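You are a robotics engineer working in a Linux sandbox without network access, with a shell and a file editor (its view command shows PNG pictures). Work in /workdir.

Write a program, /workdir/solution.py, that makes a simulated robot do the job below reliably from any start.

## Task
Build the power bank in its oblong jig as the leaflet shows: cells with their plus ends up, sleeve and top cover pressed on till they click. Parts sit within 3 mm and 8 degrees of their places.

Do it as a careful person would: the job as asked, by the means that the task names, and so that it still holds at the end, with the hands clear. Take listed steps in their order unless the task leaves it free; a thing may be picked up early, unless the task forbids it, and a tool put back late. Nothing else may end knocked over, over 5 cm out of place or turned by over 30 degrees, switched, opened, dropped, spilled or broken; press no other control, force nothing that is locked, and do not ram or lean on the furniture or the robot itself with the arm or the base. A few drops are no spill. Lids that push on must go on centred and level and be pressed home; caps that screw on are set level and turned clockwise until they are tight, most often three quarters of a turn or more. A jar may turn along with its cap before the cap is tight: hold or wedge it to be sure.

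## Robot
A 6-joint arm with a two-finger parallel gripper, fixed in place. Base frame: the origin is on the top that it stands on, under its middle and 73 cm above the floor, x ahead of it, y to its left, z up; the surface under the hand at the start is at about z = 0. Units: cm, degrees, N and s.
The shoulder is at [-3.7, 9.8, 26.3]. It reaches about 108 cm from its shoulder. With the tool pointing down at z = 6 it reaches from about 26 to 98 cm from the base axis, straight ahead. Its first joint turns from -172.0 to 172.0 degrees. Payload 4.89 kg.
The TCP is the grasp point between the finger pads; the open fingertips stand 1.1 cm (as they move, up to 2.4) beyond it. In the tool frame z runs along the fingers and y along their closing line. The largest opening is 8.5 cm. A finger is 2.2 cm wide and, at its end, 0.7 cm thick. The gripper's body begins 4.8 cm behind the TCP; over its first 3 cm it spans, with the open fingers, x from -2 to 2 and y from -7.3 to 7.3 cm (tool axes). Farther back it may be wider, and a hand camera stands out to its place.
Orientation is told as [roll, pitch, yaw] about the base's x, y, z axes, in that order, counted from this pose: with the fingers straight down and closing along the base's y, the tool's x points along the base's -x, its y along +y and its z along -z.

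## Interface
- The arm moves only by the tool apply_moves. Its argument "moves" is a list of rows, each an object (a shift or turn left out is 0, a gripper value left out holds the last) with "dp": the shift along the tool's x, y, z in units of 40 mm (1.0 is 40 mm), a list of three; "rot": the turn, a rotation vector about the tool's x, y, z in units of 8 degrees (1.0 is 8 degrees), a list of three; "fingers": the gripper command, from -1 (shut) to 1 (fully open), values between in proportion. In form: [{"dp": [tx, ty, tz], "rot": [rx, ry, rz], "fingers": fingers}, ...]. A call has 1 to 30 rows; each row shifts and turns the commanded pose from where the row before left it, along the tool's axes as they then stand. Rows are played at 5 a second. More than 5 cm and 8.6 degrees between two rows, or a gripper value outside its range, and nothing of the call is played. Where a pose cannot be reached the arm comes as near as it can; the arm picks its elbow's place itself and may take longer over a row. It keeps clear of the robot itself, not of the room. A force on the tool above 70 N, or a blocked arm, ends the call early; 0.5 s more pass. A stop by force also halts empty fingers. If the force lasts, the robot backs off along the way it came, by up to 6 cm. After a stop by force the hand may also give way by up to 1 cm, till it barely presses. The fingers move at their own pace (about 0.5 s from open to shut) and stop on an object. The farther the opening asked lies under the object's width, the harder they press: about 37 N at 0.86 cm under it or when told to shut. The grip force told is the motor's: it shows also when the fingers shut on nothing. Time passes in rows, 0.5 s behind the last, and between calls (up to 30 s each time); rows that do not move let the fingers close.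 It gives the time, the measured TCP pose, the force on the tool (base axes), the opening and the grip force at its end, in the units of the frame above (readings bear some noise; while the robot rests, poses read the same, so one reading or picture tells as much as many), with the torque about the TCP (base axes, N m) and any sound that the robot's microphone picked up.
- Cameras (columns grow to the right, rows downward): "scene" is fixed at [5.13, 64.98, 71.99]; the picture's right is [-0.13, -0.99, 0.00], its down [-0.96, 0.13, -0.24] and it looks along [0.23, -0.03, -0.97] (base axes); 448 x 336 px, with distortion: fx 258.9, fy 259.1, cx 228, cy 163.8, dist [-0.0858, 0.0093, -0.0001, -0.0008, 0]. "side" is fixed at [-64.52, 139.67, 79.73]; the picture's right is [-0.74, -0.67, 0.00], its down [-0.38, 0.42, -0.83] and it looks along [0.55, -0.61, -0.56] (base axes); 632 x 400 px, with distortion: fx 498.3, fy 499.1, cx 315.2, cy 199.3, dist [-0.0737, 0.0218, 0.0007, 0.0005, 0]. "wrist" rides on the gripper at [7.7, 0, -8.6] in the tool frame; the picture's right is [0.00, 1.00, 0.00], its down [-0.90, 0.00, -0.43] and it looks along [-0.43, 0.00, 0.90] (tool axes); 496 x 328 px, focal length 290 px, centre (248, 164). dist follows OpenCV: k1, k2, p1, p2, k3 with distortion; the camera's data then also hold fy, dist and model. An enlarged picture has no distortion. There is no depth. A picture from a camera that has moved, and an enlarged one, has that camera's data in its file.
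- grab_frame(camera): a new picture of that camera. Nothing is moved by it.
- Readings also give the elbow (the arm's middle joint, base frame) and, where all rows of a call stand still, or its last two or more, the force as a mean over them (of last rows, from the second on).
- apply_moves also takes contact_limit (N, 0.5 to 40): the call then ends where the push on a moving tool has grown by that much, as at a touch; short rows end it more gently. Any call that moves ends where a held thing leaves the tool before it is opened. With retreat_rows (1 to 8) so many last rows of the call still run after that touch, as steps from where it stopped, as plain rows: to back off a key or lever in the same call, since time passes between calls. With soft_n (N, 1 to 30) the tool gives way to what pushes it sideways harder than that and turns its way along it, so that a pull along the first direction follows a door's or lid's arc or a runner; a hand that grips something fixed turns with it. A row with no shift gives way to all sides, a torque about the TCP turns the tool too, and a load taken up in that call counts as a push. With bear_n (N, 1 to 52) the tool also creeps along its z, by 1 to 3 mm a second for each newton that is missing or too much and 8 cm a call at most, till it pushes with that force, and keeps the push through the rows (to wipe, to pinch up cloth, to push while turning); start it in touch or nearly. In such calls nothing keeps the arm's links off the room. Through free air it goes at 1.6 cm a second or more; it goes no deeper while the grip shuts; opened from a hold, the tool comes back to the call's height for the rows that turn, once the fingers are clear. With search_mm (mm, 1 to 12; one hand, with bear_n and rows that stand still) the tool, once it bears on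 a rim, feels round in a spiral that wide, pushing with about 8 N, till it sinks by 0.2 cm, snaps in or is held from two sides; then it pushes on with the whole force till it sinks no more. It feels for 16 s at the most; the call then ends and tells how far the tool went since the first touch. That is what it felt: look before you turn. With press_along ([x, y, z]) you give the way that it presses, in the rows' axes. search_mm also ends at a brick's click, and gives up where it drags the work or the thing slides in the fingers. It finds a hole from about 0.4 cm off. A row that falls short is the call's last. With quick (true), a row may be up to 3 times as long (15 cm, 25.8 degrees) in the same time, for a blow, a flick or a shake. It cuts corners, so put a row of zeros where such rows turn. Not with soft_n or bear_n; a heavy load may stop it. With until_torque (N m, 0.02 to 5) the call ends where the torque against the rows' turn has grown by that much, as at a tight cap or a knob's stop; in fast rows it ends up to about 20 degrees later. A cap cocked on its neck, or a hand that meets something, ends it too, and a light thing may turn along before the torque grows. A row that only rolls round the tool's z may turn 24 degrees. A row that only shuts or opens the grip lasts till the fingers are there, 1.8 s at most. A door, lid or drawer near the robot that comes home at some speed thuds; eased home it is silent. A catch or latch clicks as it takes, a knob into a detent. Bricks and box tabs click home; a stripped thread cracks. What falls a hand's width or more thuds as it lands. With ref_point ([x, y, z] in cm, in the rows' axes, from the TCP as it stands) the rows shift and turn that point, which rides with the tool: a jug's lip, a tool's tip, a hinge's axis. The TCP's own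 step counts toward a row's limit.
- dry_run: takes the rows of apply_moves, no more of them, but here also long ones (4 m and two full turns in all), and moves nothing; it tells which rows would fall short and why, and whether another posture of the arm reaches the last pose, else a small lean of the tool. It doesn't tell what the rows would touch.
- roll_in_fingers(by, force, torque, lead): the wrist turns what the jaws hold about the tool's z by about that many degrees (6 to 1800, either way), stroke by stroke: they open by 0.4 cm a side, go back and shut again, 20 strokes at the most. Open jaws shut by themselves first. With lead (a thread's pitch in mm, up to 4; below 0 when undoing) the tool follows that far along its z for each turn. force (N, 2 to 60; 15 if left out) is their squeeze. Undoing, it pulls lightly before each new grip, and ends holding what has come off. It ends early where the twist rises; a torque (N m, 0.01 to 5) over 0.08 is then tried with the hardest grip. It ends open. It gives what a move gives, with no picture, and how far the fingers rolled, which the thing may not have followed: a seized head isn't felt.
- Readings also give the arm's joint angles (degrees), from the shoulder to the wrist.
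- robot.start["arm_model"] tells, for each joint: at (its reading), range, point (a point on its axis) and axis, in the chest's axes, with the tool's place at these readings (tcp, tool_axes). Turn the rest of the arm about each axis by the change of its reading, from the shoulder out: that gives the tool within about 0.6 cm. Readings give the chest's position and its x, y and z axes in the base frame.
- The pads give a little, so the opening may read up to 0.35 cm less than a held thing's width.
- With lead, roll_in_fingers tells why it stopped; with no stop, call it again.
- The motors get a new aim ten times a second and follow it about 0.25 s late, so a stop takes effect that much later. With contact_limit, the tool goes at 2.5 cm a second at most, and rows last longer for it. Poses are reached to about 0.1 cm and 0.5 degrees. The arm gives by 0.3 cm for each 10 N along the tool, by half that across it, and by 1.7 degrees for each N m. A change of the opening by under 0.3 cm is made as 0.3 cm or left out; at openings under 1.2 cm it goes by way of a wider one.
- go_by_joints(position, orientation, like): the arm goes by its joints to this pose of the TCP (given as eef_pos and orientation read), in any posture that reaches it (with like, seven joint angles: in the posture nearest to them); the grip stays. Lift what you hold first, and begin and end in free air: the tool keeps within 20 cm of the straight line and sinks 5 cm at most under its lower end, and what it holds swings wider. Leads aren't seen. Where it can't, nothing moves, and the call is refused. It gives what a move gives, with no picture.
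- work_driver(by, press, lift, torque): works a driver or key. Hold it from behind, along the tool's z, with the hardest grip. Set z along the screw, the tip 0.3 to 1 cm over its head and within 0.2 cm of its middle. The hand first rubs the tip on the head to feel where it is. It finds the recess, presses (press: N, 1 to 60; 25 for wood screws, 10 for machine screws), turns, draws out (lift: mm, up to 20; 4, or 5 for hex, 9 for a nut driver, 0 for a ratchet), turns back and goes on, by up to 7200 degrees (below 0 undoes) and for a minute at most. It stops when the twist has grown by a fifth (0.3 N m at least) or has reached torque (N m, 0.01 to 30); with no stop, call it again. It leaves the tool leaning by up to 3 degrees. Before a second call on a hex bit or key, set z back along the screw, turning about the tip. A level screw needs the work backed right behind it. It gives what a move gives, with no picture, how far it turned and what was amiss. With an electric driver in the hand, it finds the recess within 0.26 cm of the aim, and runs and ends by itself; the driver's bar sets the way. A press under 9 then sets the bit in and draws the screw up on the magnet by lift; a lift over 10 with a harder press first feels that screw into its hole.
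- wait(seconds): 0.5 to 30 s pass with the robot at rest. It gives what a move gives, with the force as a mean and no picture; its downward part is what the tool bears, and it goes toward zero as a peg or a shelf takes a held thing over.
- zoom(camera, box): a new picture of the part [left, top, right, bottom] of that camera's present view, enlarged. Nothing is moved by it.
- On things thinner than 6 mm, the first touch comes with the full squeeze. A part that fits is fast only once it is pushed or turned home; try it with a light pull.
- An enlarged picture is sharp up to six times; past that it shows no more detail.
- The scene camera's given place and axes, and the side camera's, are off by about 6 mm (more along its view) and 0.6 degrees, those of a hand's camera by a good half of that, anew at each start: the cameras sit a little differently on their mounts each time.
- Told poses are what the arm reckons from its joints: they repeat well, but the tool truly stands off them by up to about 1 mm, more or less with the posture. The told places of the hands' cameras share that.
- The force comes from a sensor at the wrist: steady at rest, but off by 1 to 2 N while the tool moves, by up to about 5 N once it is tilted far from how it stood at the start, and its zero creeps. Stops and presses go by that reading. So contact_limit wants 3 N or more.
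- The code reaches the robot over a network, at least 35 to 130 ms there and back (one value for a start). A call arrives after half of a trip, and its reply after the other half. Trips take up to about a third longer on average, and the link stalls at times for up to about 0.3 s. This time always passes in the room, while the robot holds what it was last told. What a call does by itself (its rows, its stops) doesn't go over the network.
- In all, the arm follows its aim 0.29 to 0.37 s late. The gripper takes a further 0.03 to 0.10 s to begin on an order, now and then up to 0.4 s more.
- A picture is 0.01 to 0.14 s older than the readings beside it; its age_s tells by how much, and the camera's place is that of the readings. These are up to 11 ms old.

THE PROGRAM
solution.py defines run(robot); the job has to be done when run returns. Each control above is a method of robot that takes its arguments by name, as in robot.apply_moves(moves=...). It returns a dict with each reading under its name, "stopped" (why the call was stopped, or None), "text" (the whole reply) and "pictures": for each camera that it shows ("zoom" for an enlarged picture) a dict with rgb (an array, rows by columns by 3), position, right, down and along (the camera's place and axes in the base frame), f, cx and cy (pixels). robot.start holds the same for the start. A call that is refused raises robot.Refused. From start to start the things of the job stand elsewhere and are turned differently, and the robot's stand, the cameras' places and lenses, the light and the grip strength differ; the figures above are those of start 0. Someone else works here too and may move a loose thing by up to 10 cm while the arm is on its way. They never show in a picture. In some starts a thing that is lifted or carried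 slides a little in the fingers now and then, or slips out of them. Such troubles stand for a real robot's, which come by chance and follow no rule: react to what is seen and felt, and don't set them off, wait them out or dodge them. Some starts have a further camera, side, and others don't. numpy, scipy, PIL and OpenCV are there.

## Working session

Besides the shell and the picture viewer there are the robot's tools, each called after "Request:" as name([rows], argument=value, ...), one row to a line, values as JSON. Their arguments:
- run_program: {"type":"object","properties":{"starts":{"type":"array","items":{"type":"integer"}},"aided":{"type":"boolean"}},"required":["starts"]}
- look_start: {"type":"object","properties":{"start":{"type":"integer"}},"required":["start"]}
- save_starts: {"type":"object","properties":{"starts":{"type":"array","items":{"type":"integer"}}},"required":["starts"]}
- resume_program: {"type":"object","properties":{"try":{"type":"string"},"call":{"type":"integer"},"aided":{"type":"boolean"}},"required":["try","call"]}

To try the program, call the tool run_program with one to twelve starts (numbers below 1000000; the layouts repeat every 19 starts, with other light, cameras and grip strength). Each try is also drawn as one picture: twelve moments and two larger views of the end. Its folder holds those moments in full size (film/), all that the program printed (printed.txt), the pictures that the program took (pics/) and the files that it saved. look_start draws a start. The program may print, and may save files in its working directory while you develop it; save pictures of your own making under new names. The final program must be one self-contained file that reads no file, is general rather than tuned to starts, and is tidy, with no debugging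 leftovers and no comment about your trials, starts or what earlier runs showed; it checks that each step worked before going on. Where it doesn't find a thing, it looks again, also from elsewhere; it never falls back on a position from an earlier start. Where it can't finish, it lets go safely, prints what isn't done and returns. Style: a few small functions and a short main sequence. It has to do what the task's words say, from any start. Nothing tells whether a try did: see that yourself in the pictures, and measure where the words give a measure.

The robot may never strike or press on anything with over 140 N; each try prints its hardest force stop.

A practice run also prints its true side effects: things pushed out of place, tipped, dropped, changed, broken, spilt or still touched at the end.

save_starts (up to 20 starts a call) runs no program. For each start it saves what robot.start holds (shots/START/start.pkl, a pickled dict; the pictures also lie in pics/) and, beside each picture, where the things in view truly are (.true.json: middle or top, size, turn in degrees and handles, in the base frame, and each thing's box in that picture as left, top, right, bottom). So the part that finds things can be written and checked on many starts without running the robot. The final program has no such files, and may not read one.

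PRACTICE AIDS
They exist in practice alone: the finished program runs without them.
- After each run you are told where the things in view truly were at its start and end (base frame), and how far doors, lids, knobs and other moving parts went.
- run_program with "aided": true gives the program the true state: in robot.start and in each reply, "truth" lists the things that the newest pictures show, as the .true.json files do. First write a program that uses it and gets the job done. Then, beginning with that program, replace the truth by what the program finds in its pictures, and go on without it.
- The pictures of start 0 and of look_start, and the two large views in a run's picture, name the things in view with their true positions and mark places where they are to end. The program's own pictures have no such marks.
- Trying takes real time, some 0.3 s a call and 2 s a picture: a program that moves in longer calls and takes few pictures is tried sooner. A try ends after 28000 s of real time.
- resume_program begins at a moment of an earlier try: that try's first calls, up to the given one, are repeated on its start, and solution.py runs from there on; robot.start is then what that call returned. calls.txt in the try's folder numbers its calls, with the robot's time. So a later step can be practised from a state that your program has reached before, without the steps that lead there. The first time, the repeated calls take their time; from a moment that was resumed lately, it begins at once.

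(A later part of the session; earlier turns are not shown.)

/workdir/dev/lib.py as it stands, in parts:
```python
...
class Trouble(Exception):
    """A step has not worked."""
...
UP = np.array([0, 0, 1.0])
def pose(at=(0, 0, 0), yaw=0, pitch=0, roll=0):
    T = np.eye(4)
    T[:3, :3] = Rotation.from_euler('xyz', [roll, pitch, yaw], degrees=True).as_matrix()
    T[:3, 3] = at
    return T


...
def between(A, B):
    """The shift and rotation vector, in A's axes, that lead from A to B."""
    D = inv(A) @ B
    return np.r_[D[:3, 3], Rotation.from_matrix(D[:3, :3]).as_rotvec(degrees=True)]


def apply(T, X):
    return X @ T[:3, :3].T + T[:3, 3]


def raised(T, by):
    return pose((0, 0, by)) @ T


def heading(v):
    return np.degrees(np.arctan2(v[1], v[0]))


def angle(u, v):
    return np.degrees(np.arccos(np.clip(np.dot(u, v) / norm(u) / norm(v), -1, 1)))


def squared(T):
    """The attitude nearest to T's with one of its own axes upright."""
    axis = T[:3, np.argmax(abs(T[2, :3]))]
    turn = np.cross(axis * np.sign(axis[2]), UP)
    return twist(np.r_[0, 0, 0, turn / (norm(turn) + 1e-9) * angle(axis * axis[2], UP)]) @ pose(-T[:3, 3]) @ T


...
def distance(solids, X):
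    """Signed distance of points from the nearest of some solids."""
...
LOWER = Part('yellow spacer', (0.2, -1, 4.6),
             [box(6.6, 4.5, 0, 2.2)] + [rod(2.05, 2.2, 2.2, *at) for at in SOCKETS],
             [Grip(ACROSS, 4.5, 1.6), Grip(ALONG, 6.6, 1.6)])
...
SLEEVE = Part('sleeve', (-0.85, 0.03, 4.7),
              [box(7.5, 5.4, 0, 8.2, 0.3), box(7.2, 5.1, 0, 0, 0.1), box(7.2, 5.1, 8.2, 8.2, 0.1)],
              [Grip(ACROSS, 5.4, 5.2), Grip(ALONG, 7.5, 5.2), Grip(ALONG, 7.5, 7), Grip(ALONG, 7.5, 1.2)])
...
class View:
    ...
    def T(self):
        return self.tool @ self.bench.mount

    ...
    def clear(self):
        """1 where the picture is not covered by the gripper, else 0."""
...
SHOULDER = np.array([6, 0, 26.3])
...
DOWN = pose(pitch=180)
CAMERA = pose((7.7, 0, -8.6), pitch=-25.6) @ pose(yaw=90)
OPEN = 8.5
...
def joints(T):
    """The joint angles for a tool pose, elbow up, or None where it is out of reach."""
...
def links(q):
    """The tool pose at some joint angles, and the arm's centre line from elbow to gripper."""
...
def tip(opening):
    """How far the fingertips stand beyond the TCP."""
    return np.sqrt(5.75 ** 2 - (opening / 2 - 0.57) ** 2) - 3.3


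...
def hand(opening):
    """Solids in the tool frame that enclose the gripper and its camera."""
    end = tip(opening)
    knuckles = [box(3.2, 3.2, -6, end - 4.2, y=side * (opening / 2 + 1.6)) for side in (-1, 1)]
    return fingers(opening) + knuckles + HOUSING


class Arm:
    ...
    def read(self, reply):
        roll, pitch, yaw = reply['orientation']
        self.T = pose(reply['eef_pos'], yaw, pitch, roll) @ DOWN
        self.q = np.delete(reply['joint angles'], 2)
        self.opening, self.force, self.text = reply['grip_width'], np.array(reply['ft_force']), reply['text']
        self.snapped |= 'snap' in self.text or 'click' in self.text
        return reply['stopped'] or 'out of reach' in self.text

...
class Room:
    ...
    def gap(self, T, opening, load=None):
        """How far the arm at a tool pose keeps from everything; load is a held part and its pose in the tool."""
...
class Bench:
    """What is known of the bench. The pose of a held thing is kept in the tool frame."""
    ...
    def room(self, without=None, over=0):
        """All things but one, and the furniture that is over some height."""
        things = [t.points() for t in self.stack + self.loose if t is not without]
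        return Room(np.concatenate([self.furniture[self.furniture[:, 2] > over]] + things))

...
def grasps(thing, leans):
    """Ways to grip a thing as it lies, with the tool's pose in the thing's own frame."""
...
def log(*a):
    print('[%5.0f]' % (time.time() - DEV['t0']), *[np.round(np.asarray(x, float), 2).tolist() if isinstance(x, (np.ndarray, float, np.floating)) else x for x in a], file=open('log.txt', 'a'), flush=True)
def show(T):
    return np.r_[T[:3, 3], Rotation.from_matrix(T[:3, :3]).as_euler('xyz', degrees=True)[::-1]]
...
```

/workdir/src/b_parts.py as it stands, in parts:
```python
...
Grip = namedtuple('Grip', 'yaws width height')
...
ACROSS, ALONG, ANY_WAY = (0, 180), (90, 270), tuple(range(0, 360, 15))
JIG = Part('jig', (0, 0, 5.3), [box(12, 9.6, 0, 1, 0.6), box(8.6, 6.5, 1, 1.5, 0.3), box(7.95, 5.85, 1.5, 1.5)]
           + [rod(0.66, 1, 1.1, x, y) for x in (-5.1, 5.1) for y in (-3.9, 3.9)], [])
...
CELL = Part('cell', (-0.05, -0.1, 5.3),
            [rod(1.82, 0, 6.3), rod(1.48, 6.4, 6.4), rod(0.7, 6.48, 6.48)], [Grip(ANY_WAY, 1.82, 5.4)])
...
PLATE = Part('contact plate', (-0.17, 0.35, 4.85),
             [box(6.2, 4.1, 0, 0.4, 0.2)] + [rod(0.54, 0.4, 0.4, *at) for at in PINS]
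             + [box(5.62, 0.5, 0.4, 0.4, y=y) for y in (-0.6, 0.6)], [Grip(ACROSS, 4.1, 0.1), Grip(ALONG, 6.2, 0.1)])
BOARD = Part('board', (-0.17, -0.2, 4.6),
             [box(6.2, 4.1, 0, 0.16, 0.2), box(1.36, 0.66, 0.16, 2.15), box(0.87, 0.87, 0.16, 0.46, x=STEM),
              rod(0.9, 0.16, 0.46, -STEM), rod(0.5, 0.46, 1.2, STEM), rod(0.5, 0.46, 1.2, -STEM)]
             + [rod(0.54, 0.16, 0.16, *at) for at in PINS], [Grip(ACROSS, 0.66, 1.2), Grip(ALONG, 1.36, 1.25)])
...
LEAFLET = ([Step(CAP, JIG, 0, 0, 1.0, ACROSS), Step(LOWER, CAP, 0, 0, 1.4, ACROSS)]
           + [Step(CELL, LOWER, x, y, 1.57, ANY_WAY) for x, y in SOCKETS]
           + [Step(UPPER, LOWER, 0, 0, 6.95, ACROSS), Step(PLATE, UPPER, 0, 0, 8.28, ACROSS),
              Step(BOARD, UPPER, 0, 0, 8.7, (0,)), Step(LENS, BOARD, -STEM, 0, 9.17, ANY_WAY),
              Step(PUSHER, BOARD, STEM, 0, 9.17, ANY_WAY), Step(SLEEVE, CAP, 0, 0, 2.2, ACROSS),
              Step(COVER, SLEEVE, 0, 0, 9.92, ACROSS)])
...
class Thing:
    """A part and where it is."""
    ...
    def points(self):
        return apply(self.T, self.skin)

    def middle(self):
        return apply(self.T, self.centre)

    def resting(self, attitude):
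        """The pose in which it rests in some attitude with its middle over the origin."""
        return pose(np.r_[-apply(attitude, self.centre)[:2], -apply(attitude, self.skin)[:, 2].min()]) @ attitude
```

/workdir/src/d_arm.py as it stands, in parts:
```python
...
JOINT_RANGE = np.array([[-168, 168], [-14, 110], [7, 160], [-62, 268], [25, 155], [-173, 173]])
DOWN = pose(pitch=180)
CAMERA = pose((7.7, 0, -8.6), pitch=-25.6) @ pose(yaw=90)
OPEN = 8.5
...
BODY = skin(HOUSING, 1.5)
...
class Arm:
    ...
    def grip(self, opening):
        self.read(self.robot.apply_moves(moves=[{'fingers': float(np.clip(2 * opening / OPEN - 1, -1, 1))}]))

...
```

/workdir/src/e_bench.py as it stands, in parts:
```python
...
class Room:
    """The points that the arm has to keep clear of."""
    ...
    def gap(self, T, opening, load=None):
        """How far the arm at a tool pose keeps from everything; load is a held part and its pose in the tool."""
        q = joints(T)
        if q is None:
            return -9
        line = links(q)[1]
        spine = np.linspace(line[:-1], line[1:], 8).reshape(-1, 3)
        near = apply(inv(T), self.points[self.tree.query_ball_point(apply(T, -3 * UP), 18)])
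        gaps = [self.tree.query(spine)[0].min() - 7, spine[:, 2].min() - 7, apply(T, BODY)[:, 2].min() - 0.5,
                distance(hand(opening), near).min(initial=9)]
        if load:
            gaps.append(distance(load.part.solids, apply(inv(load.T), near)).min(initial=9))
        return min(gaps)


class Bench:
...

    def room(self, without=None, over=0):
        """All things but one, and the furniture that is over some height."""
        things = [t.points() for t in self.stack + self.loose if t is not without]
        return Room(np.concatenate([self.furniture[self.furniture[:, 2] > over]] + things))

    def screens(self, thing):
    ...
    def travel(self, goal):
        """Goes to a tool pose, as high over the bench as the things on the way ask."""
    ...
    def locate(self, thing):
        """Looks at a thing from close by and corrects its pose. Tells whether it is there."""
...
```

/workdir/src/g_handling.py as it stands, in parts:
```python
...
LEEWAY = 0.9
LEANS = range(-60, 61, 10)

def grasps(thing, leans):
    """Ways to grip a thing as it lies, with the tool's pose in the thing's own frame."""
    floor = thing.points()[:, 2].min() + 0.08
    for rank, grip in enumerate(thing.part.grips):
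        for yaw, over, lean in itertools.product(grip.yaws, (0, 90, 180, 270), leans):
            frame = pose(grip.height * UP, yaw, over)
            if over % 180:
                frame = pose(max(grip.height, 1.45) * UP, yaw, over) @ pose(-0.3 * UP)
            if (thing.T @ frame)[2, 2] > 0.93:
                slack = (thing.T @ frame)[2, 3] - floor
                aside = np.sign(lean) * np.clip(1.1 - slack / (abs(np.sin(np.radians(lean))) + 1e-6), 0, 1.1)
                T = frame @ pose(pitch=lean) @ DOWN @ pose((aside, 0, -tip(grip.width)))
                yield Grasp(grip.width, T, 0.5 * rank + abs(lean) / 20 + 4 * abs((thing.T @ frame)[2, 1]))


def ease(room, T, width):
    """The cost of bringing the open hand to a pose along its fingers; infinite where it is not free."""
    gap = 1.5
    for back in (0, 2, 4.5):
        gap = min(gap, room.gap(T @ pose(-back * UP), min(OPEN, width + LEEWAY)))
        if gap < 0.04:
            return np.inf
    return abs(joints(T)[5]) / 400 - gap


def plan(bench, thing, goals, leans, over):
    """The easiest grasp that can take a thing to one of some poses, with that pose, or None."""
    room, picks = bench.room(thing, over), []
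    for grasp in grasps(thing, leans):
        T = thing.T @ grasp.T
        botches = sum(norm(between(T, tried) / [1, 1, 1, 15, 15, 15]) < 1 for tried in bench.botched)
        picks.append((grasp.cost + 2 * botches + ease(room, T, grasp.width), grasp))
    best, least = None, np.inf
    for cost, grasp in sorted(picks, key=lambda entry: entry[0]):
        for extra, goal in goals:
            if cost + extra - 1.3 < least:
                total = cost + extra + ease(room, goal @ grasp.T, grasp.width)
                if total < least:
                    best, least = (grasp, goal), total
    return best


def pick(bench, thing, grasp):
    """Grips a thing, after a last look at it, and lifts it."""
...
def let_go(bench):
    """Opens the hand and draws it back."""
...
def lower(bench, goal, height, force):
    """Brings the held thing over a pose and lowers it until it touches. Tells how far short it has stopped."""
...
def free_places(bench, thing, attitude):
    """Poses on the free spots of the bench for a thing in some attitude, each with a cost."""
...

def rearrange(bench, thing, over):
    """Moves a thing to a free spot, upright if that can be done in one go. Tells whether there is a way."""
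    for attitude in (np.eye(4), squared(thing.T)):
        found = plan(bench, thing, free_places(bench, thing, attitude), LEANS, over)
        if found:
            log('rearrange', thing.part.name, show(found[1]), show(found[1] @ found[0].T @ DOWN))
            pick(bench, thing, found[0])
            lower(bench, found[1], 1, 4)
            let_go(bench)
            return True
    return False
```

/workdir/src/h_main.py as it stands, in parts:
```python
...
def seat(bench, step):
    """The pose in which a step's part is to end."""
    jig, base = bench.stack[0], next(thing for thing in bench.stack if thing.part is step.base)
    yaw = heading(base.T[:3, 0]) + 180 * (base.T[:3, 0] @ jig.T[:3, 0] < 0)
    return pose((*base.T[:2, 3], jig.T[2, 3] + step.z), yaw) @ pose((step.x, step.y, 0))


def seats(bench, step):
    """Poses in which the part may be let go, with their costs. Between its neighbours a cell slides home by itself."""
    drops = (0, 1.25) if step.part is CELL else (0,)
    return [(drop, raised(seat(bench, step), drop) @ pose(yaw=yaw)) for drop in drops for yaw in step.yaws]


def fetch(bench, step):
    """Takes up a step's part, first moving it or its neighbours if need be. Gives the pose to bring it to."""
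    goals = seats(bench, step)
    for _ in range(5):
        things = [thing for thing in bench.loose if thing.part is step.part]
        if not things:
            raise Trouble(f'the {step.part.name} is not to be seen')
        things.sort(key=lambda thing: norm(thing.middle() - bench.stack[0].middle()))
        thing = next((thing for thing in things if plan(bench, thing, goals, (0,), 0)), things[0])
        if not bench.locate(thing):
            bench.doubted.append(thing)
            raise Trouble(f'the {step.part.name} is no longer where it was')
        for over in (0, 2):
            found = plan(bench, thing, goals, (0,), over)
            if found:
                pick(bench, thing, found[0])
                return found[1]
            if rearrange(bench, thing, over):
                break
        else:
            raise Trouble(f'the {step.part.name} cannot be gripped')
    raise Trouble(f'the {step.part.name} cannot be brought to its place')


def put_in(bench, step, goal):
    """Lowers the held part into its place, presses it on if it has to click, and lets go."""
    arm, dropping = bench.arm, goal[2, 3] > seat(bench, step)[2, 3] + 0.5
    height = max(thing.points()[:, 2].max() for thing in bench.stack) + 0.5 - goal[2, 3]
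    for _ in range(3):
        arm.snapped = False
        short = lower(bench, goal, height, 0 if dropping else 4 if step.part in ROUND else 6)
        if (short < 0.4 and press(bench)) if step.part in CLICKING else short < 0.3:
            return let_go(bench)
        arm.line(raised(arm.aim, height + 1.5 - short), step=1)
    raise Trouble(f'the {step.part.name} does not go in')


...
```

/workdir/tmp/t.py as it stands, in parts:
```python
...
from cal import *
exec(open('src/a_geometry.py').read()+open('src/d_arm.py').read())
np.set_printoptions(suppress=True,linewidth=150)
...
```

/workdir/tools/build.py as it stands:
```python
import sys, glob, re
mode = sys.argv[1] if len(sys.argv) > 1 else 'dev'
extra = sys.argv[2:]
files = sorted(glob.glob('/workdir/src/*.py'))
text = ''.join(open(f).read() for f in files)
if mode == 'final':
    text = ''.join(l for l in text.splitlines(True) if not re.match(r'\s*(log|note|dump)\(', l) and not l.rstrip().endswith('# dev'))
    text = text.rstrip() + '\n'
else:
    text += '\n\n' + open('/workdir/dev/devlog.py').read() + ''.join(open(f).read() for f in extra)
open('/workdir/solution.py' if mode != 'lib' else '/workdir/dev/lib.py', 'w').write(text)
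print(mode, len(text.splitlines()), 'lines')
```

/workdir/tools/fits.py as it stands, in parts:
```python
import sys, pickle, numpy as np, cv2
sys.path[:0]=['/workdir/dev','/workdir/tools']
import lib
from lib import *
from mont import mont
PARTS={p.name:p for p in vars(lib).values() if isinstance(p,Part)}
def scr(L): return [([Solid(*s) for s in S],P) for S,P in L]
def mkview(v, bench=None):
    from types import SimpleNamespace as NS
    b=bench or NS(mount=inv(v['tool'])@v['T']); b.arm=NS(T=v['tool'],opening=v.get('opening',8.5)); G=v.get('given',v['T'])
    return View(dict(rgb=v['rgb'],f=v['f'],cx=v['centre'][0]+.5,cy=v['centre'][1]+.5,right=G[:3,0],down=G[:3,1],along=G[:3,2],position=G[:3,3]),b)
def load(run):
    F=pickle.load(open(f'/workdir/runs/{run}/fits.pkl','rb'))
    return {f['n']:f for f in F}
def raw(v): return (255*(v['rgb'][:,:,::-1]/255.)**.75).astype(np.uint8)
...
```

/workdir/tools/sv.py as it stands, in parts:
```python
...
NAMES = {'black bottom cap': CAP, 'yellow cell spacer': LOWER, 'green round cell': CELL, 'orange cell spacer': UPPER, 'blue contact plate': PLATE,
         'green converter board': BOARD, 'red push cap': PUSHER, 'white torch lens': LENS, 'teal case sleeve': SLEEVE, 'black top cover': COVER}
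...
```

View /workdir/tmp/a.png

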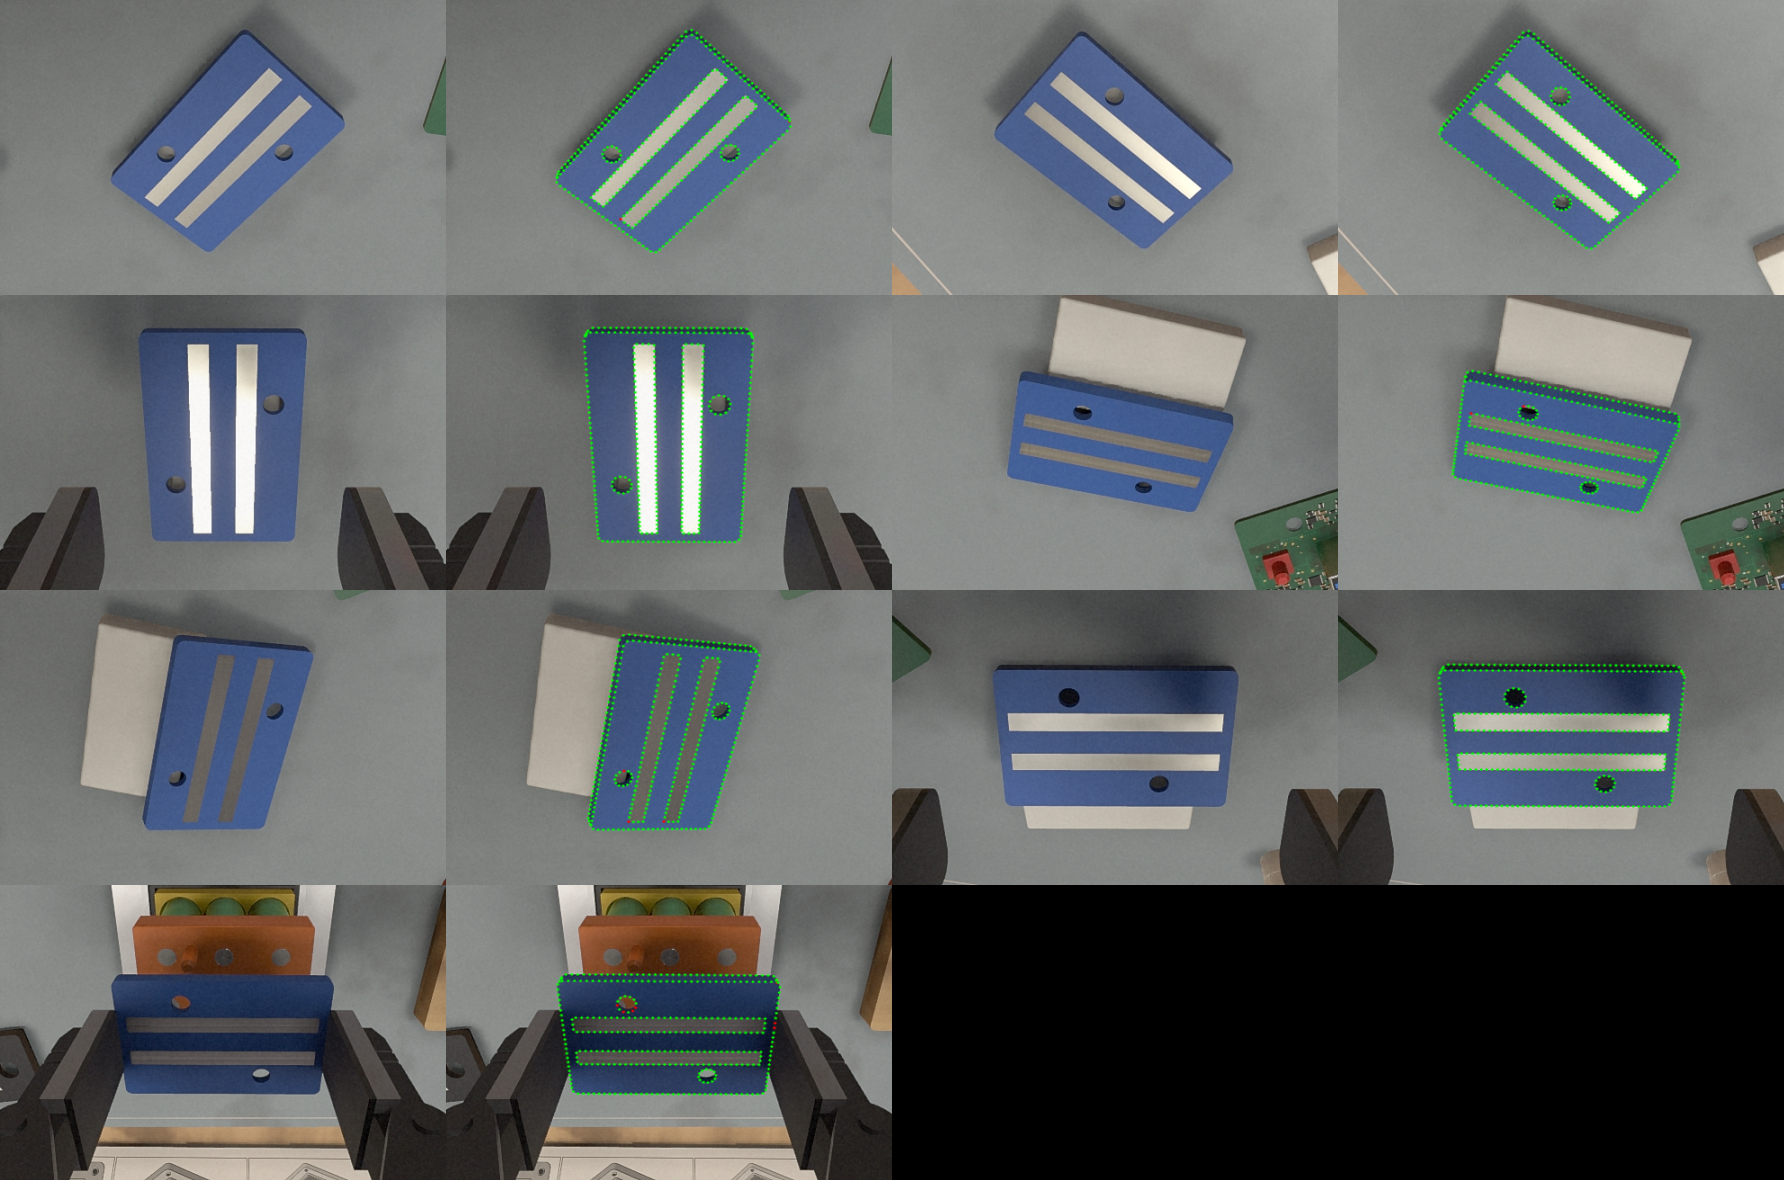

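```bash
cd /workdir && python3 - <<'E'
p='src/b_parts.py'; s=open(p).read()
s=s.replace("[Grip(ACROSS, 4.1, 0.1), Grip(ALONG, 6.2, 0.1)]","[Grip(ACROSS, 4.1, -0.2), Grip(ALONG, 6.2, -0.2)]")
open(p,'w').write(s)
p='src/g_handling.py'; s=open(p).read()
s=s.replace("""            if (thing.T @ frame)[2, 2] > 0.93:
""","""            if (thing.T @ frame)[2, 2] > 0.93:
                frame = frame @ pose(max(0, 0.05 - (thing.T @ frame)[2, 3]) * UP)
""")
open(p,'w').write(s)
p='src/h_main.py'; s=open(p).read()
s=s.replace("drops = (0, 1.25) if step.part is CELL else (0,)","drops = {CELL.name: (0, 1.25), PLATE.name: (0, 0.35)}.get(step.part.name, (0,))")
s=s.replace("goal[2, 3] > seat(bench, step)[2, 3] + 0.5","goal[2, 3] > seat(bench, step)[2, 3] + 0.1")
open(p,'w').write(s)
E
cat > tmp/mock.py <<'E'
import sys,time,os; sys.path[:0]=['/workdir/tools']
from sv import *
os.chdir('/workdir/tmp')
def bench_of(L):
    d=pickle.load(open(f'/workdir/tmp/stock{L}.pkl','rb'))
    b=Bench.__new__(Bench); b.stack=[Thing(JIG,d['J'])]; b.furniture=d['furniture']; b.doubted=[]; b.botched=[]; b.held=None; b.mount=CAMERA
    b.loose=[Thing(PARTS[n],T) for n,T in d['loose']]
    for t in b.loose:
        u=min((u for u in d['truth'] if NAMES.get(u['name']) is t.part),key=lambda u:norm(t.middle()-u['centre']))
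        sh=np.array(u['centre'])-t.middle()
        if norm(sh)>1: 
            t.T=pose(sh*[1,1,0])@t.T; b.furniture=b.furniture[distance(t.part.solids, apply(inv(t.T), b.furniture)) > 1.3]
        if t.part is not BOARD or abs(t.T[2,2])>.999:
            t.T=pose(t.middle()*[1,1,0]+UP*(t.part is PLATE))@t.resting(squared(t.T))
    jig=b.stack[0]
    tall = apply(inv(jig.T), b.furniture[b.furniture[:, 2] > 14])
    if np.median(tall[:, 1]) < 0: jig.T = jig.T @ pose(yaw=180)
    corners = np.concatenate([jig.points()] + [thing.middle()[None] for thing in b.loose])
    sides = ConvexHull(corners[:, :2]).equations
    grid = apply(jig.T, np.mgrid[-40:41:2, -24:25:2, 0:1].reshape(3, -1).T) * [1, 1, 0]
    b.spots = [at for at in grid if (sides @ [*at[:2], 1]).max() < -1 and 40 < norm((at - SHOULDER)[:2]) < 85]
    b.locate=lambda t: True
    return b
EV=[]
def m_pick(b,t,g):
    b.loose.remove(t); b.held=t; EV.append((t.part.name,round(angle((t.T@g.T)[:3,2],-UP)),round(b.room().gap(t.T@g.T,min(OPEN,g.width+LEEWAY)),2)))
def m_lower(b,goal,h,f): b.held.T=goal; EV[-1]+=('moved',)
def m_let(b): b.loose.append(b.held); b.held=None
lib.pick=m_pick; lib.lower=m_lower; lib.let_go=m_let; lib.log=lambda *a:None
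if __name__=='__main__':
  for L in map(int,sys.argv[1:]):
    b=bench_of(L); EV.clear(); t0=time.time(); fails=[]
    for step in LEAFLET:
        try:
            goal=fetch(b,step); t=b.held; b.held=None
            if goal[2,3]>seat(b,step)[2,3]+.5: EV[-1]+=('drop',)
        except Trouble as e:
            t=next(t for t in b.loose if t.part is step.part); b.loose.remove(t); goal=seat(b,step); fails.append((str(e),np.round(t.middle()-SHOULDER).tolist()))
        t.T=raised(goal,seat(b,step)[2,3]-goal[2,3]); b.stack.append(t)
    print(L,round(time.time()-t0),[e for e in EV if len(e)>3 or e[2]<.3],'FAIL' if fails else '',fails or '',flush=True)
E
python3 tools/build.py lib; (python3 tmp/mock.py 0 1 2 3 4 5 6 7 8 9 > tmp/o1.txt &  python3 tmp/mock.py 10 11 12 13 14 15 16 17 18 > tmp/o2.txt; wait); cat tmp/o1.txt tmp/o2.txt | sed 's/np.float64//g; s/[()'"'"']//g'
```

```text
lib 1097 lines
0 52 [yellow spacer, 20, 2.0, moved, cell, 0, 1.89, drop, cell, 20, 3.32, moved, cell, 0, 8.58, drop, push cap, 10, 1.59, moved, sleeve, 40, 2.05, moved]  
1 55 [cell, 0, 4.41, drop, cell, 0, 4.98, drop, sleeve, 10, 0.93, moved] FAIL [the yellow spacer cannot be gripped, [22.0, 96.0, -25.0]]
2 50 [bottom cap, 0, 0.12, cell, 0, 5.97, drop, cell, 0, 5.13, drop, lens, 10, 4.15, moved, sleeve, 30, 3.06, moved, sleeve, 40, 5.43, moved]  
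3 36 [cell, 0, 4.89, drop, cell, 0, 4.53, drop, contact plate, 40, 3.48, moved, board, 20, 5.22, moved, push cap, 10, 4.65, moved] FAIL [the sleeve cannot be gripped, [94.0, -48.0, -24.0]]
4 40 [cell, 0, 3.0, drop, cell, 0, 5.82, drop, lens, 10, 6.99, moved, sleeve, 30, 2.2, moved, sleeve, 10, 7.53, moved]  
5 48 [cell, 0, 6.26, drop, cell, 0, 9.0, drop, lens, 10, 1.74, moved, push cap, 10, 2.84, moved, sleeve, 10, 0.06, moved]  
6 46 [yellow spacer, 20, 2.05, moved, cell, 0, 4.09, drop, cell, 10, 4.25, moved, cell, 10, 9.0, moved, cell, 0, 9.0, drop, sleeve, 10, 0.46, moved]  
7 43 [yellow spacer, 10, 6.55, moved, cell, 0, 3.29, drop, cell, 10, 3.92, moved, cell, 20, 3.98, moved, cell, 0, 8.56, drop, sleeve, 10, 0.35, moved]  
8 41 [cell, 0, 4.33, drop, cell, 0, 9.0, drop, lens, 20, 1.55, moved, sleeve, 30, 2.5, moved, sleeve, 10, 7.75, moved]  
9 44 [yellow spacer, 20, 5.57, moved, cell, 0, 2.33, drop, cell, 20, 4.22, moved, cell, 0, 8.57, drop, sleeve, 10, 4.86, moved]  
10 50 [cell, 0, 4.42, drop, cell, 0, 8.79, drop, contact plate, 10, 2.01, moved, sleeve, 10, 2.36, moved] FAIL [the board cannot be gripped, [95.0, 35.0, -25.0]]
11 46 [cell, 0, 5.54, drop, cell, 0, 9.0, drop, orange spacer, 20, 1.37, moved, contact plate, 10, 4.87, moved, sleeve, 0, 3.06, moved, sleeve, 10, 7.75, moved]  
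12 51 [cell, 0, 7.42, drop, cell, 0, 4.69, drop, lens, 20, 4.65, moved, sleeve, 0, 4.35, moved, sleeve, 10, 7.75, moved]  
13 48 [cell, 0, 1.76, drop, cell, 0, 5.33, drop, lens, 20, 4.65, moved, sleeve, 10, 5.77, moved]  
14 29 [cell, 0, 5.54, drop, cell, 0, 6.28, drop, lens, 20, 5.06, moved]  
15 41 [cell, 0, 5.63, drop, cell, 0, 5.45, drop, contact plate, 20, 5.61, moved, push cap, 30, 0.98, moved] FAIL [the sleeve cannot be gripped, [84.0, -61.0, -24.0]]
16 47 [cell, 0, 9.0, drop, cell, 0, 9.0, drop, lens, 20, 5.32, moved, sleeve, 30, 1.72, moved, sleeve, 10, 7.75, moved]  
17 40 [cell, 0, 3.76, drop, cell, 0, 7.8, drop, contact plate, 10, 6.51, moved] FAIL [the sleeve cannot be gripped, [95.0, 30.0, -24.0]]
18 37 [cell, 0, 4.51, drop, cell, 0, 3.41, drop, lens, 20, 1.41, moved, sleeve, 30, 3.27, moved, sleeve, 10, 6.79, moved, top cover, 20, 3.84, moved]  
```

```bash
cd /workdir && cat > tmp/t12.py <<'E'
import sys; sys.path[:0]=['/workdir/tmp']
from mock import *
for L,part in ((1,LOWER),(10,BOARD),(3,SLEEVE),(15,SLEEVE),(17,SLEEVE),(14,SLEEVE)):
    b=bench_of(L); t=next(t for t in b.loose if t.part is part)
    rad=heading(t.middle()-SHOULDER); F=inv(pose(t.middle()*[1,1,0],rad))
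    print(L,part.name,'d',round(norm((t.middle()-SHOULDER)[:2]),1),np.round(show(F@t.T),1).tolist(),[(u['centre'],u.get('size')) for u in pickle.load(open(f'/workdir/tmp/stock{L}.pkl','rb'))['truth'] if NAMES.get(u['name']) is part][:1])
    print('   near',[(u.part.name,np.round(apply(F,u.middle()),1).tolist()) for u in b.loose if u is not t and norm(u.middle()-t.middle())<18])
    X=apply(F,b.furniture); X=X[norm(X[:,:2],axis=1)<16]; 
    print('   furn',len(X),np.unique(np.round(X[np.argsort(norm(X[:,:2],axis=1))][:400]/[4,4,2])*[4,4,2],axis=0).astype(int).tolist()[:20])
E
python3 tmp/t12.py
```

```text
1 yellow spacer d 98.1 [-0.0, -0.0, 0.0, 31.7, 0.0, -0.0] [([28.3, 95.5, 1.1], [6.6, 4.5, 2.2])]
   near [('cell', [-7.4, 1.3, 3.2]), ('cell', [-12.0, 4.2, 3.2])]
   furn 856 [[-12, -8, 0], [-12, -8, 2], [-12, -8, 4], [-12, -4, 0], [-12, 4, 0], [-12, 4, 2], [-12, 8, 0], [-12, 8, 2], [-8, -12, 2], [-8, -12, 4], [-8, -12, 6], [-8, -12, 8], [-8, -12, 10], [-8, -12, 12], [-8, -8, 0], [-8, -8, 2], [-8, -8, 4], [-8, -8, 6], [-8, -8, 8], [-8, -8, 10]]
10 board d 101.4 [0.0, 0.0, 0.0, 84.1, -0.0, -0.0] [([101.3, 34.5, 1.1], [6.2, 4.1, 2.2])]
   near [('top cover', [-14.4, -5.6, 0.6])]
   furn 957 [[-12, 0, 0], [-12, 0, 2], [-12, 0, 4], [-12, 4, 0], [-12, 4, 2], [-12, 4, 4], [-12, 4, 6], [-12, 4, 8], [-12, 4, 10], [-12, 8, 0], [-12, 8, 2], [-12, 8, 4], [-12, 8, 6], [-12, 8, 8], [-12, 8, 10], [-12, 8, 12], [-8, 0, 0], [-8, 0, 2], [-8, 0, 4], [-8, 0, 6]]
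3 sleeve d 105.7 [-3.7, 1.7, 2.7, 65.8, 0.0, 90.0] [([100.0, -48.0, 2.7], [7.5, 5.4, 8.2])]
   near [('board', [-10.4, -13.8, 1.1])]
   furn 368 [[-16, 4, 0], [-16, 4, 2], [-16, 4, 4], [-16, 8, 0], [-16, 8, 2], [-16, 8, 4], [-16, 8, 6], [-16, 8, 8], [-12, 4, 0], [-12, 4, 2], [-12, 4, 4], [-12, 4, 6], [-12, 4, 8], [-12, 8, 0], [-12, 8, 2], [-12, 8, 4], [-12, 8, 6], [-12, 8, 8], [-12, 8, 10], [-12, 8, 12]]
15 sleeve d 104.1 [1.6, -3.8, 2.7, -157.5, -0.0, 90.0] [([90.2, -61.2, 2.7], [7.5, 5.4, 8.2])]
   near [('push cap', [-2.8, 14.9, 1.0])]
   furn 348 [[-8, -12, 0], [-8, -12, 2], [-8, -8, 0], [-8, -8, 2], [-4, -12, 0], [-4, -12, 2], [-4, -8, 0], [-4, -8, 2], [12, 0, 0], [12, 0, 2], [12, 0, 4], [12, 0, 6], [12, 0, 8], [12, 0, 10], [12, 4, 0], [12, 4, 2], [12, 4, 4], [12, 4, 6], [12, 4, 8], [12, 4, 10]]
17 sleeve d 100.0 [-1.7, -3.7, 2.7, 155.0, -0.0, 90.0] [([101.3, 29.9, 2.7], [7.5, 5.4, 8.2])]
   near [('top cover', [-11.9, -1.8, 0.6]), ('board', [-11.3, -9.2, 1.6])]
   furn 600 [[-12, 4, 0], [-12, 4, 2], [-12, 8, 0], [-12, 8, 2], [-12, 8, 4], [-12, 8, 6], [-12, 8, 8], [-12, 12, 0], [-12, 12, 2], [-12, 12, 4], [-12, 12, 6], [-12, 12, 8], [-8, 4, 0], [-8, 4, 2], [-8, 4, 4], [-8, 8, 0], [-8, 8, 2], [-8, 8, 4], [-8, 8, 6], [-8, 8, 8]]
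14 sleeve d 89.9 [-3.2, 2.5, 2.7, 52.0, 0.0, 90.0] [([81.9, -48.1, 2.7], [7.5, 5.4, 8.2])]
   near [('cell', [-12.8, -7.5, 3.2]), ('top cover', [-11.8, 1.6, 0.6])]
   furn 46 [[-4, -16, 0], [-4, -16, 2], [-4, -12, 0], [-4, -12, 2], [-4, 16, 0], [0, -16, 0], [0, -16, 2], [0, -12, 0], [0, -12, 2]]
```

```bash
cd /workdir && cat > tmp/t13.py <<'E'
import sys; sys.path[:0]=['/workdir/tmp']
from mock import *
for L,part in ((1,LOWER),(10,BOARD),(3,SLEEVE),(15,SLEEVE),(17,SLEEVE)):
    b=bench_of(L); t=next(t for t in b.loose if t.part is part)
    b.loose=[t]+[u for u in b.loose if [s.part for s in LEAFLET].index(u.part)>[s.part for s in LEAFLET].index(part) and u.part is not CELL]
    room=b.room(t); print(L,part.name)
    res={}
    for g in grasps(t,range(-80,81,5)):
        for a in (0,-10,10,-20,20,-30,30,-45,45):
            T=t.T@g.T; c=apply(T,tip(g.width)*UP); T=pose(c,a)@pose(-c)@T
            gap=min(room.gap(T@pose(-k*UP),min(OPEN,g.width+LEEWAY)) for k in (0,4.5))
            if gap>res.get(a,(-9,))[0]: res[a]=(round(gap,1),g.width,round(angle(T[:3,2],-UP)))
    print('  ',res)
    top=t.middle()*[1,1,0]+t.points()[:,2].max()*UP; rad=heading(t.middle()-SHOULDER); out=[]
    for bear in range(-60,61,15):
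        gs=[(round(room.gap(pose(top,rad+bear,-lean)@DOWN@pose(-2.4*UP),0),1),lean) for lean in range(0,71,10)]
        out.append((bear,[l for g,l in gs if g>1]))
    print('   press',out)
    if part is SLEEVE:
        out=[]
        for lean in range(-70,71,10):
          for flip in (0,180):
            ax=heading(t.T[:3,0]); T=pose(top-1.2*UP,ax+flip,lean)@DOWN@pose(-tip(8.2)*UP)
            g=room.gap(T,8.5)
            if g>0: out.append((lean,flip,round(g,1)))
        print('   8.2',out)
E
python3 tmp/t13.py | sed 's/np.float64//g; s/[()'"'"']//g'
```

```text
1 yellow spacer
   {0: 3.7, 6.6, 35, -10: -0.3, 4.5, 15, 10: 3.5, 6.6, 35, -20: 0.5, 4.5, 15, -30: 1.3, 4.5, 15, -45: 2.3, 4.5, 15, 20: 2.8, 6.6, 35, 30: 2.2, 6.6, 20, 45: 2.0, 6.6, 15}
   press [-60, [], -45, [20, 30], -30, [20, 30], -15, [20, 30, 40], 0, [20], 15, [], 30, [], 45, [], 60, []]
10 board
   {-45: -0.2, 0.66, 50, -30: 1.7, 0.66, 50, -10: -2.4, 1.36, 25, 10: -1.1, 1.36, 25, -20: -3.1, 1.36, 25, 20: -1.1, 1.36, 25, 30: -0.9, 1.36, 25, 45: -0.1, 1.36, 50, 0: -1.8, 1.36, 25}
   press [-60, [], -45, [], -30, [], -15, [], 0, [], 15, [], 30, [], 45, [], 60, []]
3 sleeve
   {30: 2.0, 7.5, 45, 20: 0.1, 7.5, 30, 10: -1.6, 7.5, 35, 0: -2.5, 7.5, 35, 45: 0.9, 7.5, 35, -10: -5.2, 7.5, 45}
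   press [-60, [], -45, [], -30, [], -15, [], 0, [40, 50], 15, [40, 50], 30, [50], 45, [], 60, []]
   8.2 []
15 sleeve
   {45: 5.9, 7.5, 35, 30: 1.7, 7.5, 50}
   press [-60, [], -45, [], -30, [40, 50], -15, [40, 50], 0, [30, 40, 50], 15, [30, 40, 50], 30, [40, 50], 45, [50], 60, []]
   8.2 [-50, 180, 0.6, -40, 180, 2.7, 40, 0, 5.9, 50, 0, 5.1, 60, 0, 0.5]
17 sleeve
   {-30: 3.9, 7.5, 25, -45: 3.2, 7.5, 20, -20: 3.5, 7.5, 25, -10: 3.4, 7.5, 45}
   press [-60, [], -45, [], -30, [], -15, [20, 30, 40], 0, [20, 30, 40, 50], 15, [20, 30, 40, 50], 30, [30, 40, 50], 45, [30, 40, 50], 60, [50]]
   8.2 [-30, 180, 0.9, 30, 0, 1.7, 40, 0, 0.5]
```

```bash
cd /workdir && cat > tmp/t14.py <<'E'
import sys; sys.path[:0]=['/workdir/tmp']
from mock import *
def parts(room,T,opening):
    q=joints(T)
    if q is None: return None
    line=links(q)[1]; near=apply(inv(T), room.points[room.tree.query_ball_point(apply(T,-3*UP),18)])
    return np.round([room.tree.query(np.linspace(a,b,8))[0].min() for a,b in zip(line,line[1:])],1).tolist(), np.round([distance([s],near).min(initial=9) for s in hand(opening)[4:]],1).tolist()
ims=[]
for L,part in ((10,BOARD),(3,SLEEVE)):
    b=bench_of(L); t=next(t for t in b.loose if t.part is part); b.loose=[t]
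    room=b.room(t); print(L)
    for g in grasps(t,range(-60,61,10)):
        r=parts(room,t.T@g.T,g.width+.9)
        if r: print(g.width,round(angle((t.T@g.T)[:3,2],-UP)),np.round(joints(t.T@g.T)).tolist(),r)
    im=np.full((500,500,3),255,np.uint8); c=t.middle()
    for p in b.furniture[np.argsort(b.furniture[:,2])]: cv2.circle(im,(int(350+(p[0]-c[0])*7),int(250-(p[1]-c[1])*7)),2,tuple(int(v) for v in cv2.applyColorMap(np.uint8([[min(255,p[2]*10)]]),cv2.COLORMAP_JET)[0,0]),-1)
    for p in np.r_[t.points(),b.stack[0].points()]: cv2.circle(im,(int(350+(p[0]-c[0])*7),int(250-(p[1]-c[1])*7)),1,(0,0,0),-1)
    cv2.line(im,(350,250),(int(350+(6-c[0])*7),int(250+c[1]*7)),(0,0,0)); ims.append(im)
cv2.imwrite('/workdir/tmp/a.png',np.hstack(ims))
E
python3 tmp/t14.py | sed 's/np.float64//g; s/[()'"'"']//g'
```

```text
10
1.36 60 [12.0, 84.0, 46.0, 190.0, 88.0, -1.0] [4.5, 4.5, 7.6, 3.4], [0.9, -0.7, -2.0, -1.8, -2.1]
1.36 50 [12.0, 80.0, 46.0, 176.0, 88.0, -1.0] [9.3, 9.3, 9.5, 4.1], [2.0, 0.0, -1.9, -1.5, -1.6]
1.36 40 [12.0, 79.0, 41.0, 160.0, 89.0, -2.0] [13.8, 11.0, 11.0, 4.3], [2.7, 0.5, -1.4, -1.3, -0.6]
1.36 30 [12.0, 80.0, 31.0, 141.0, 89.0, -2.0] [17.9, 12.0, 11.8, 4.6], [3.5, 1.4, -0.4, -0.9, -0.3]
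3
7.5 40 [-31.0, 88.0, 21.0, 146.0, 103.0, -164.0] [15.7, 5.8, 5.8, 3.6], [5.2, 5.9, 2.2, -0.8, 5.7]
7.5 50 [-30.0, 88.0, 27.0, 163.0, 106.0, -166.0] [11.8, 2.9, 2.9, 2.2], [4.5, 4.8, 0.7, -2.1, 3.2]
7.5 60 [-29.0, 92.0, 25.0, 175.0, 109.0, -169.0] [8.2, 0.5, 0.5, 1.1], [4.0, 4.0, -0.2, -3.2, 0.7]
7.5 60 [-29.0, 92.0, 25.0, 175.0, 109.0, 11.0] [8.2, 0.5, 0.5, 1.1], [4.0, 4.0, -0.2, -3.2, -2.5]
7.5 50 [-30.0, 88.0, 27.0, 163.0, 106.0, 14.0] [11.8, 2.9, 2.9, 2.2], [4.8, 4.5, 0.7, -2.1, -2.5]
7.5 40 [-31.0, 88.0, 21.0, 146.0, 103.0, 16.0] [15.7, 5.8, 5.8, 3.6], [5.9, 5.2, 2.2, -0.8, -2.5]
```

View /workdir/tmp/a.png

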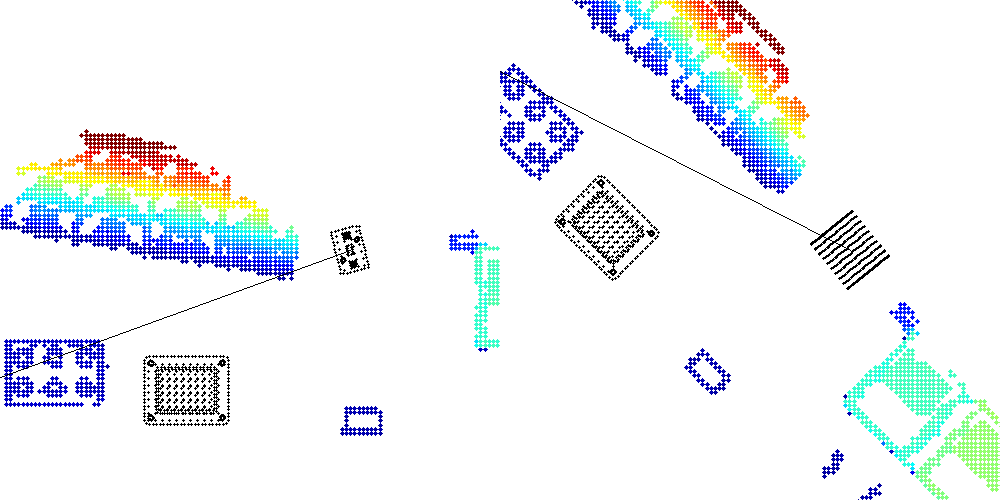

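```bash
cd /workdir && python3 - <<'E'
p='src/e_bench.py'; s=open(p).read()
s=s.replace("""        spine = np.linspace(line[:-1], line[1:], 8).reshape(-1, 3)
""","""        spine = np.linspace(line[:-1], line[1:], 8)
""")
s=s.replace("""        gaps = [self.tree.query(spine)[0].min() - 7, spine[:, 2].min() - 7, apply(T, BODY)[:, 2].min() - 0.5,
                distance(hand(opening), near).min(initial=9)]""","""        gaps = [(np.minimum(self.tree.query(spine)[0], spine[..., 2]) - LINK_RADII).min(),
                apply(T, BODY)[:, 2].min() - 0.5, distance(hand(opening), near).min(initial=9)]""")
s=s.replace('''    def room(self, without=None, over=0):
        """All things but one, and the furniture that is over some height."""
        things = [t.points() for t in self.stack + self.loose if t is not without]
        return Room(np.concatenate([self.furniture[self.furniture[:, 2] > over]] + things))
''','''    def room(self, *without):
        return Room(np.concatenate([self.furniture] + [t.points() for t in self.stack + self.loose if t not in without]))
''')
open(p,'w').write(s)
p='src/d_arm.py'; s=open(p).read()
s=s.replace("DOWN = pose(pitch=180)\n","LINK_RADII = (7, 6.5, 6.5, 4.6)\nDOWN = pose(pitch=180)\n")
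open(p,'w').write(s)
p='src/g_handling.py'; s=open(p).read()
s=s.replace("LEANS = range(-60, 61, 10)","LEANS = range(-60, 61, 5)")
s=s.replace("""    gap = 1.5
    for back""","""    gap = 1.5 if T[2, 2] < -0.4 else 0
    for back""")
s=s.replace("""def plan(bench, thing, goals, leans, over):""","""def plan(bench, room, thing, goals, leans):""")
s=s.replace("""    room, picks = bench.room(thing, over), []
""","""    picks = []
""")
s=s[:s.index("def rearrange(")]+'''def rearrange(bench, thing):
    """Moves a thing to a free spot, upright if that can be done in one go. Tells whether there is a way."""
    for attitude in (np.eye(4), squared(thing.T)):
        found = plan(bench, bench.room(thing), thing, free_places(bench, thing, attitude), LEANS)
        if found:
            log('rearrange', thing.part.name, show(found[1]), show(found[1] @ found[0].T @ DOWN))
            pick(bench, thing, found[0])
            lower(bench, found[1], 1, 4)
            let_go(bench)
            return True
    return False


def make_way(bench, thing):
    """Moves a neighbour that keeps the hand from a thing. Tells whether there is one."""
    near = sorted((t for t in bench.loose if t is not thing), key=lambda t: norm(t.middle() - thing.middle()))[:3]
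    for count in range(1, len(near) + 1):
        if plan(bench, bench.room(thing, *near[:count]), thing, [(0, thing.T)], LEANS):
            return any(bench.locate(t) and rearrange(bench, t) for t in near[count - 1::-1])
    return False


def drag(bench, thing):
    """Draws a thing that cannot be gripped into the open, under the shut fingertips. Tells whether there is a way."""
    arm, room, X = bench.arm, bench.room(thing), thing.points()
    top, facing = np.r_[thing.middle()[:2], X[:, 2].max()], heading(thing.middle() - SHOULDER)
    touches = [pose(top, facing + turn, -lean) @ pose((1.1, 0, tip(0)), flip) @ DOWN for turn, lean, flip
               in itertools.product(range(-60, 61, 10), range(10, 61, 5), (0, 180))]
    T = min(touches, key=lambda T: ease(room, T, 0) + T[2, 2])
    shifts = [apply(pose(yaw=course), np.array([way, 0, 0])) for course in range(0, 360, 15) for way in (5, 9)]
    shifts = [shift for shift in shifts if all(room.gap(pose(k * shift) @ T, 0) > 0.5
              and room.tree.query(X + k * shift)[0].min() > 0.6 for k in (0.3, 0.6, 1))]
    if ease(room, T, 0) == np.inf or not shifts:
        return False
    shift = min(shifts, key=lambda s: norm((top + s - SHOULDER)[:2]) - room.tree.query(top + s)[0].clip(0, 12))
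    log('drag', thing.part.name, show(T @ DOWN), shift)
    arm.grip(0)
    bench.travel(T @ pose(-3 * UP))
    arm.line(T @ pose(-0.8 * UP))
    arm.line(raised(arm.aim, -1.5), step=0.3, contact_limit=5)
    log('  touch', between(T, arm.T), arm.force)
    arm.line(raised(arm.aim, -0.2))
    log('  bear', between(T, arm.T), arm.force)
    arm.line(pose(shift) @ arm.aim, step=0.5)
    log('  dragged', show(arm.T @ DOWN), arm.force)
    arm.line(raised(arm.aim, 2))
    thing.T = pose(shift) @ thing.T
    return True


'''
open(p,'w').write(s)
p='src/h_main.py'; s=open(p).read()
s=s.replace("if plan(bench, thing, goals, (0,), 0))","if plan(bench, bench.room(thing), thing, goals, (0,)))")
a=s.index("        for over in (0, 2):"); b=s.index("    raise Trouble(f'the {step.part.name} cannot be brought")
s=s[:a]+'''        found = plan(bench, bench.room(thing), thing, goals, (0,))
        if found:
            pick(bench, thing, found[0])
            return found[1]
        if not (rearrange(bench, thing) or make_way(bench, thing) or drag(bench, thing)):
            raise Trouble(f'the {step.part.name} cannot be gripped')
'''+s[b:]
s=s.replace("for _ in range(5):\n        things","for _ in range(7):\n        things")
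open(p,'w').write(s)
p='tmp/mock.py'; s=open(p).read()
s=s.replace("    b.locate=lambda t: True\n","    b.locate=lambda t: True; b.travel=lambda T: EV.append(('drag',round(angle(T[:3,2],-UP)),0)); b.arm=NS(grip=lambda o:0,line=lambda *a,**k:1,aim=np.eye(4),T=np.eye(4),force=0)\n")
s=s.replace("if goal[2,3]>seat(b,step)[2,3]+.5: EV[-1]+=('drop',)","pass")
open(p,'w').write(s)
E
python3 tools/build.py lib; (python3 tmp/mock.py 1 3 10 > tmp/o1.txt &  python3 tmp/mock.py 14 15 17 > tmp/o2.txt; wait); cat tmp/o1.txt tmp/o2.txt | sed 's/np.float64//g; s/[()'"'"']//g'
```

```text
lib 1130 lines
1 52 [cell, 0, 2.74, moved, yellow spacer, 35, 2.72, moved, sleeve, 25, 0.16, moved]  
14 39 [lens, 15, 5.76, moved, sleeve, 0, 6.82, moved, sleeve, 25, 4.95, moved]  Traceback (most recent call last):
  File "/workdir/tmp/mock.py", line 35, in <module>
    goal=fetch(b,step); t=b.held; b.held=None
  File "/workdir/dev/lib.py", line 1031, in fetch
    if not (rearrange(bench, thing) or make_way(bench, thing) or drag(bench, thing)):
                                                                 ~~~~^^^^^^^^^^^^^^
  File "/workdir/dev/lib.py", line 984, in drag
    shift = min(shifts, key=lambda s: norm((top + s - SHOULDER)[:2]) - room.tree.query(top + s)[0].clip(0, 12))
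  File "/workdir/dev/lib.py", line 984, in <lambda>
    shift = min(shifts, key=lambda s: norm((top + s - SHOULDER)[:2]) - room.tree.query(top + s)[0].clip(0, 12))
                                                                       ^^^^^^^^^^^^^^^^^^^^^^^^^^^^^^^^
AttributeError: 'float' object has no attribute 'clip'
Traceback (most recent call last):
  File "/workdir/tmp/mock.py", line 35, in <module>
    goal=fetch(b,step); t=b.held; b.held=None
  File "/workdir/dev/lib.py", line 1031, in fetch
    if not (rearrange(bench, thing) or make_way(bench, thing) or drag(bench, thing)):
                                                                 ~~~~^^^^^^^^^^^^^^
  File "/workdir/dev/lib.py", line 984, in drag
    shift = min(shifts, key=lambda s: norm((top + s - SHOULDER)[:2]) - room.tree.query(top + s)[0].clip(0, 12))
  File "/workdir/dev/lib.py", line 984, in <lambda>
    shift = min(shifts, key=lambda s: norm((top + s - SHOULDER)[:2]) - room.tree.query(top + s)[0].clip(0, 12))
                                                                       ^^^^^^^^^^^^^^^^^^^^^^^^^^^^^^^^
AttributeError: 'float' object has no attribute 'clip'
```

```bash
cd /workdir && sed -i 's/room.tree.query(top + s)\[0\].clip(0, 12))/min(room.tree.query(top + s)[0], 12))/' src/g_handling.py && python3 tools/build.py lib; (python3 tmp/mock.py 3 10 > tmp/o1.txt &  python3 tmp/mock.py 15 17 > tmp/o2.txt; wait); cat tmp/o1.txt tmp/o2.txt | sed 's/np.float64//g; s/[()'"'"']//g'
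```

```text
lib 1130 lines
3 40 [contact plate, 35, 2.2, moved, board, 15, 5.59, moved, push cap, 10, 4.65, moved, drag, 40, 0, sleeve, 25, 3.83, moved, sleeve, 25, 4.95, moved]  
10 40 [contact plate, 10, 2.01, moved, drag, 50, 0, board, 5, 1.28, moved, sleeve, 25, 3.64, moved]  
15 39 [contact plate, 15, 6.68, moved, push cap, 30, 0.98, moved, drag, 35, 0, sleeve, 40, 1.99, moved]  
17 57 [contact plate, 10, 6.51, moved, drag, 25, 0, sleeve, 30, 1.21, moved, sleeve, 0, 6.78, moved, sleeve, 0, 6.78, moved, sleeve, 0, 6.78, moved, sleeve, 0, 6.78, moved, sleeve, 0, 6.78, moved] FAIL [the sleeve cannot be brought to its place, [84.0, -2.0, -24.0]]
```

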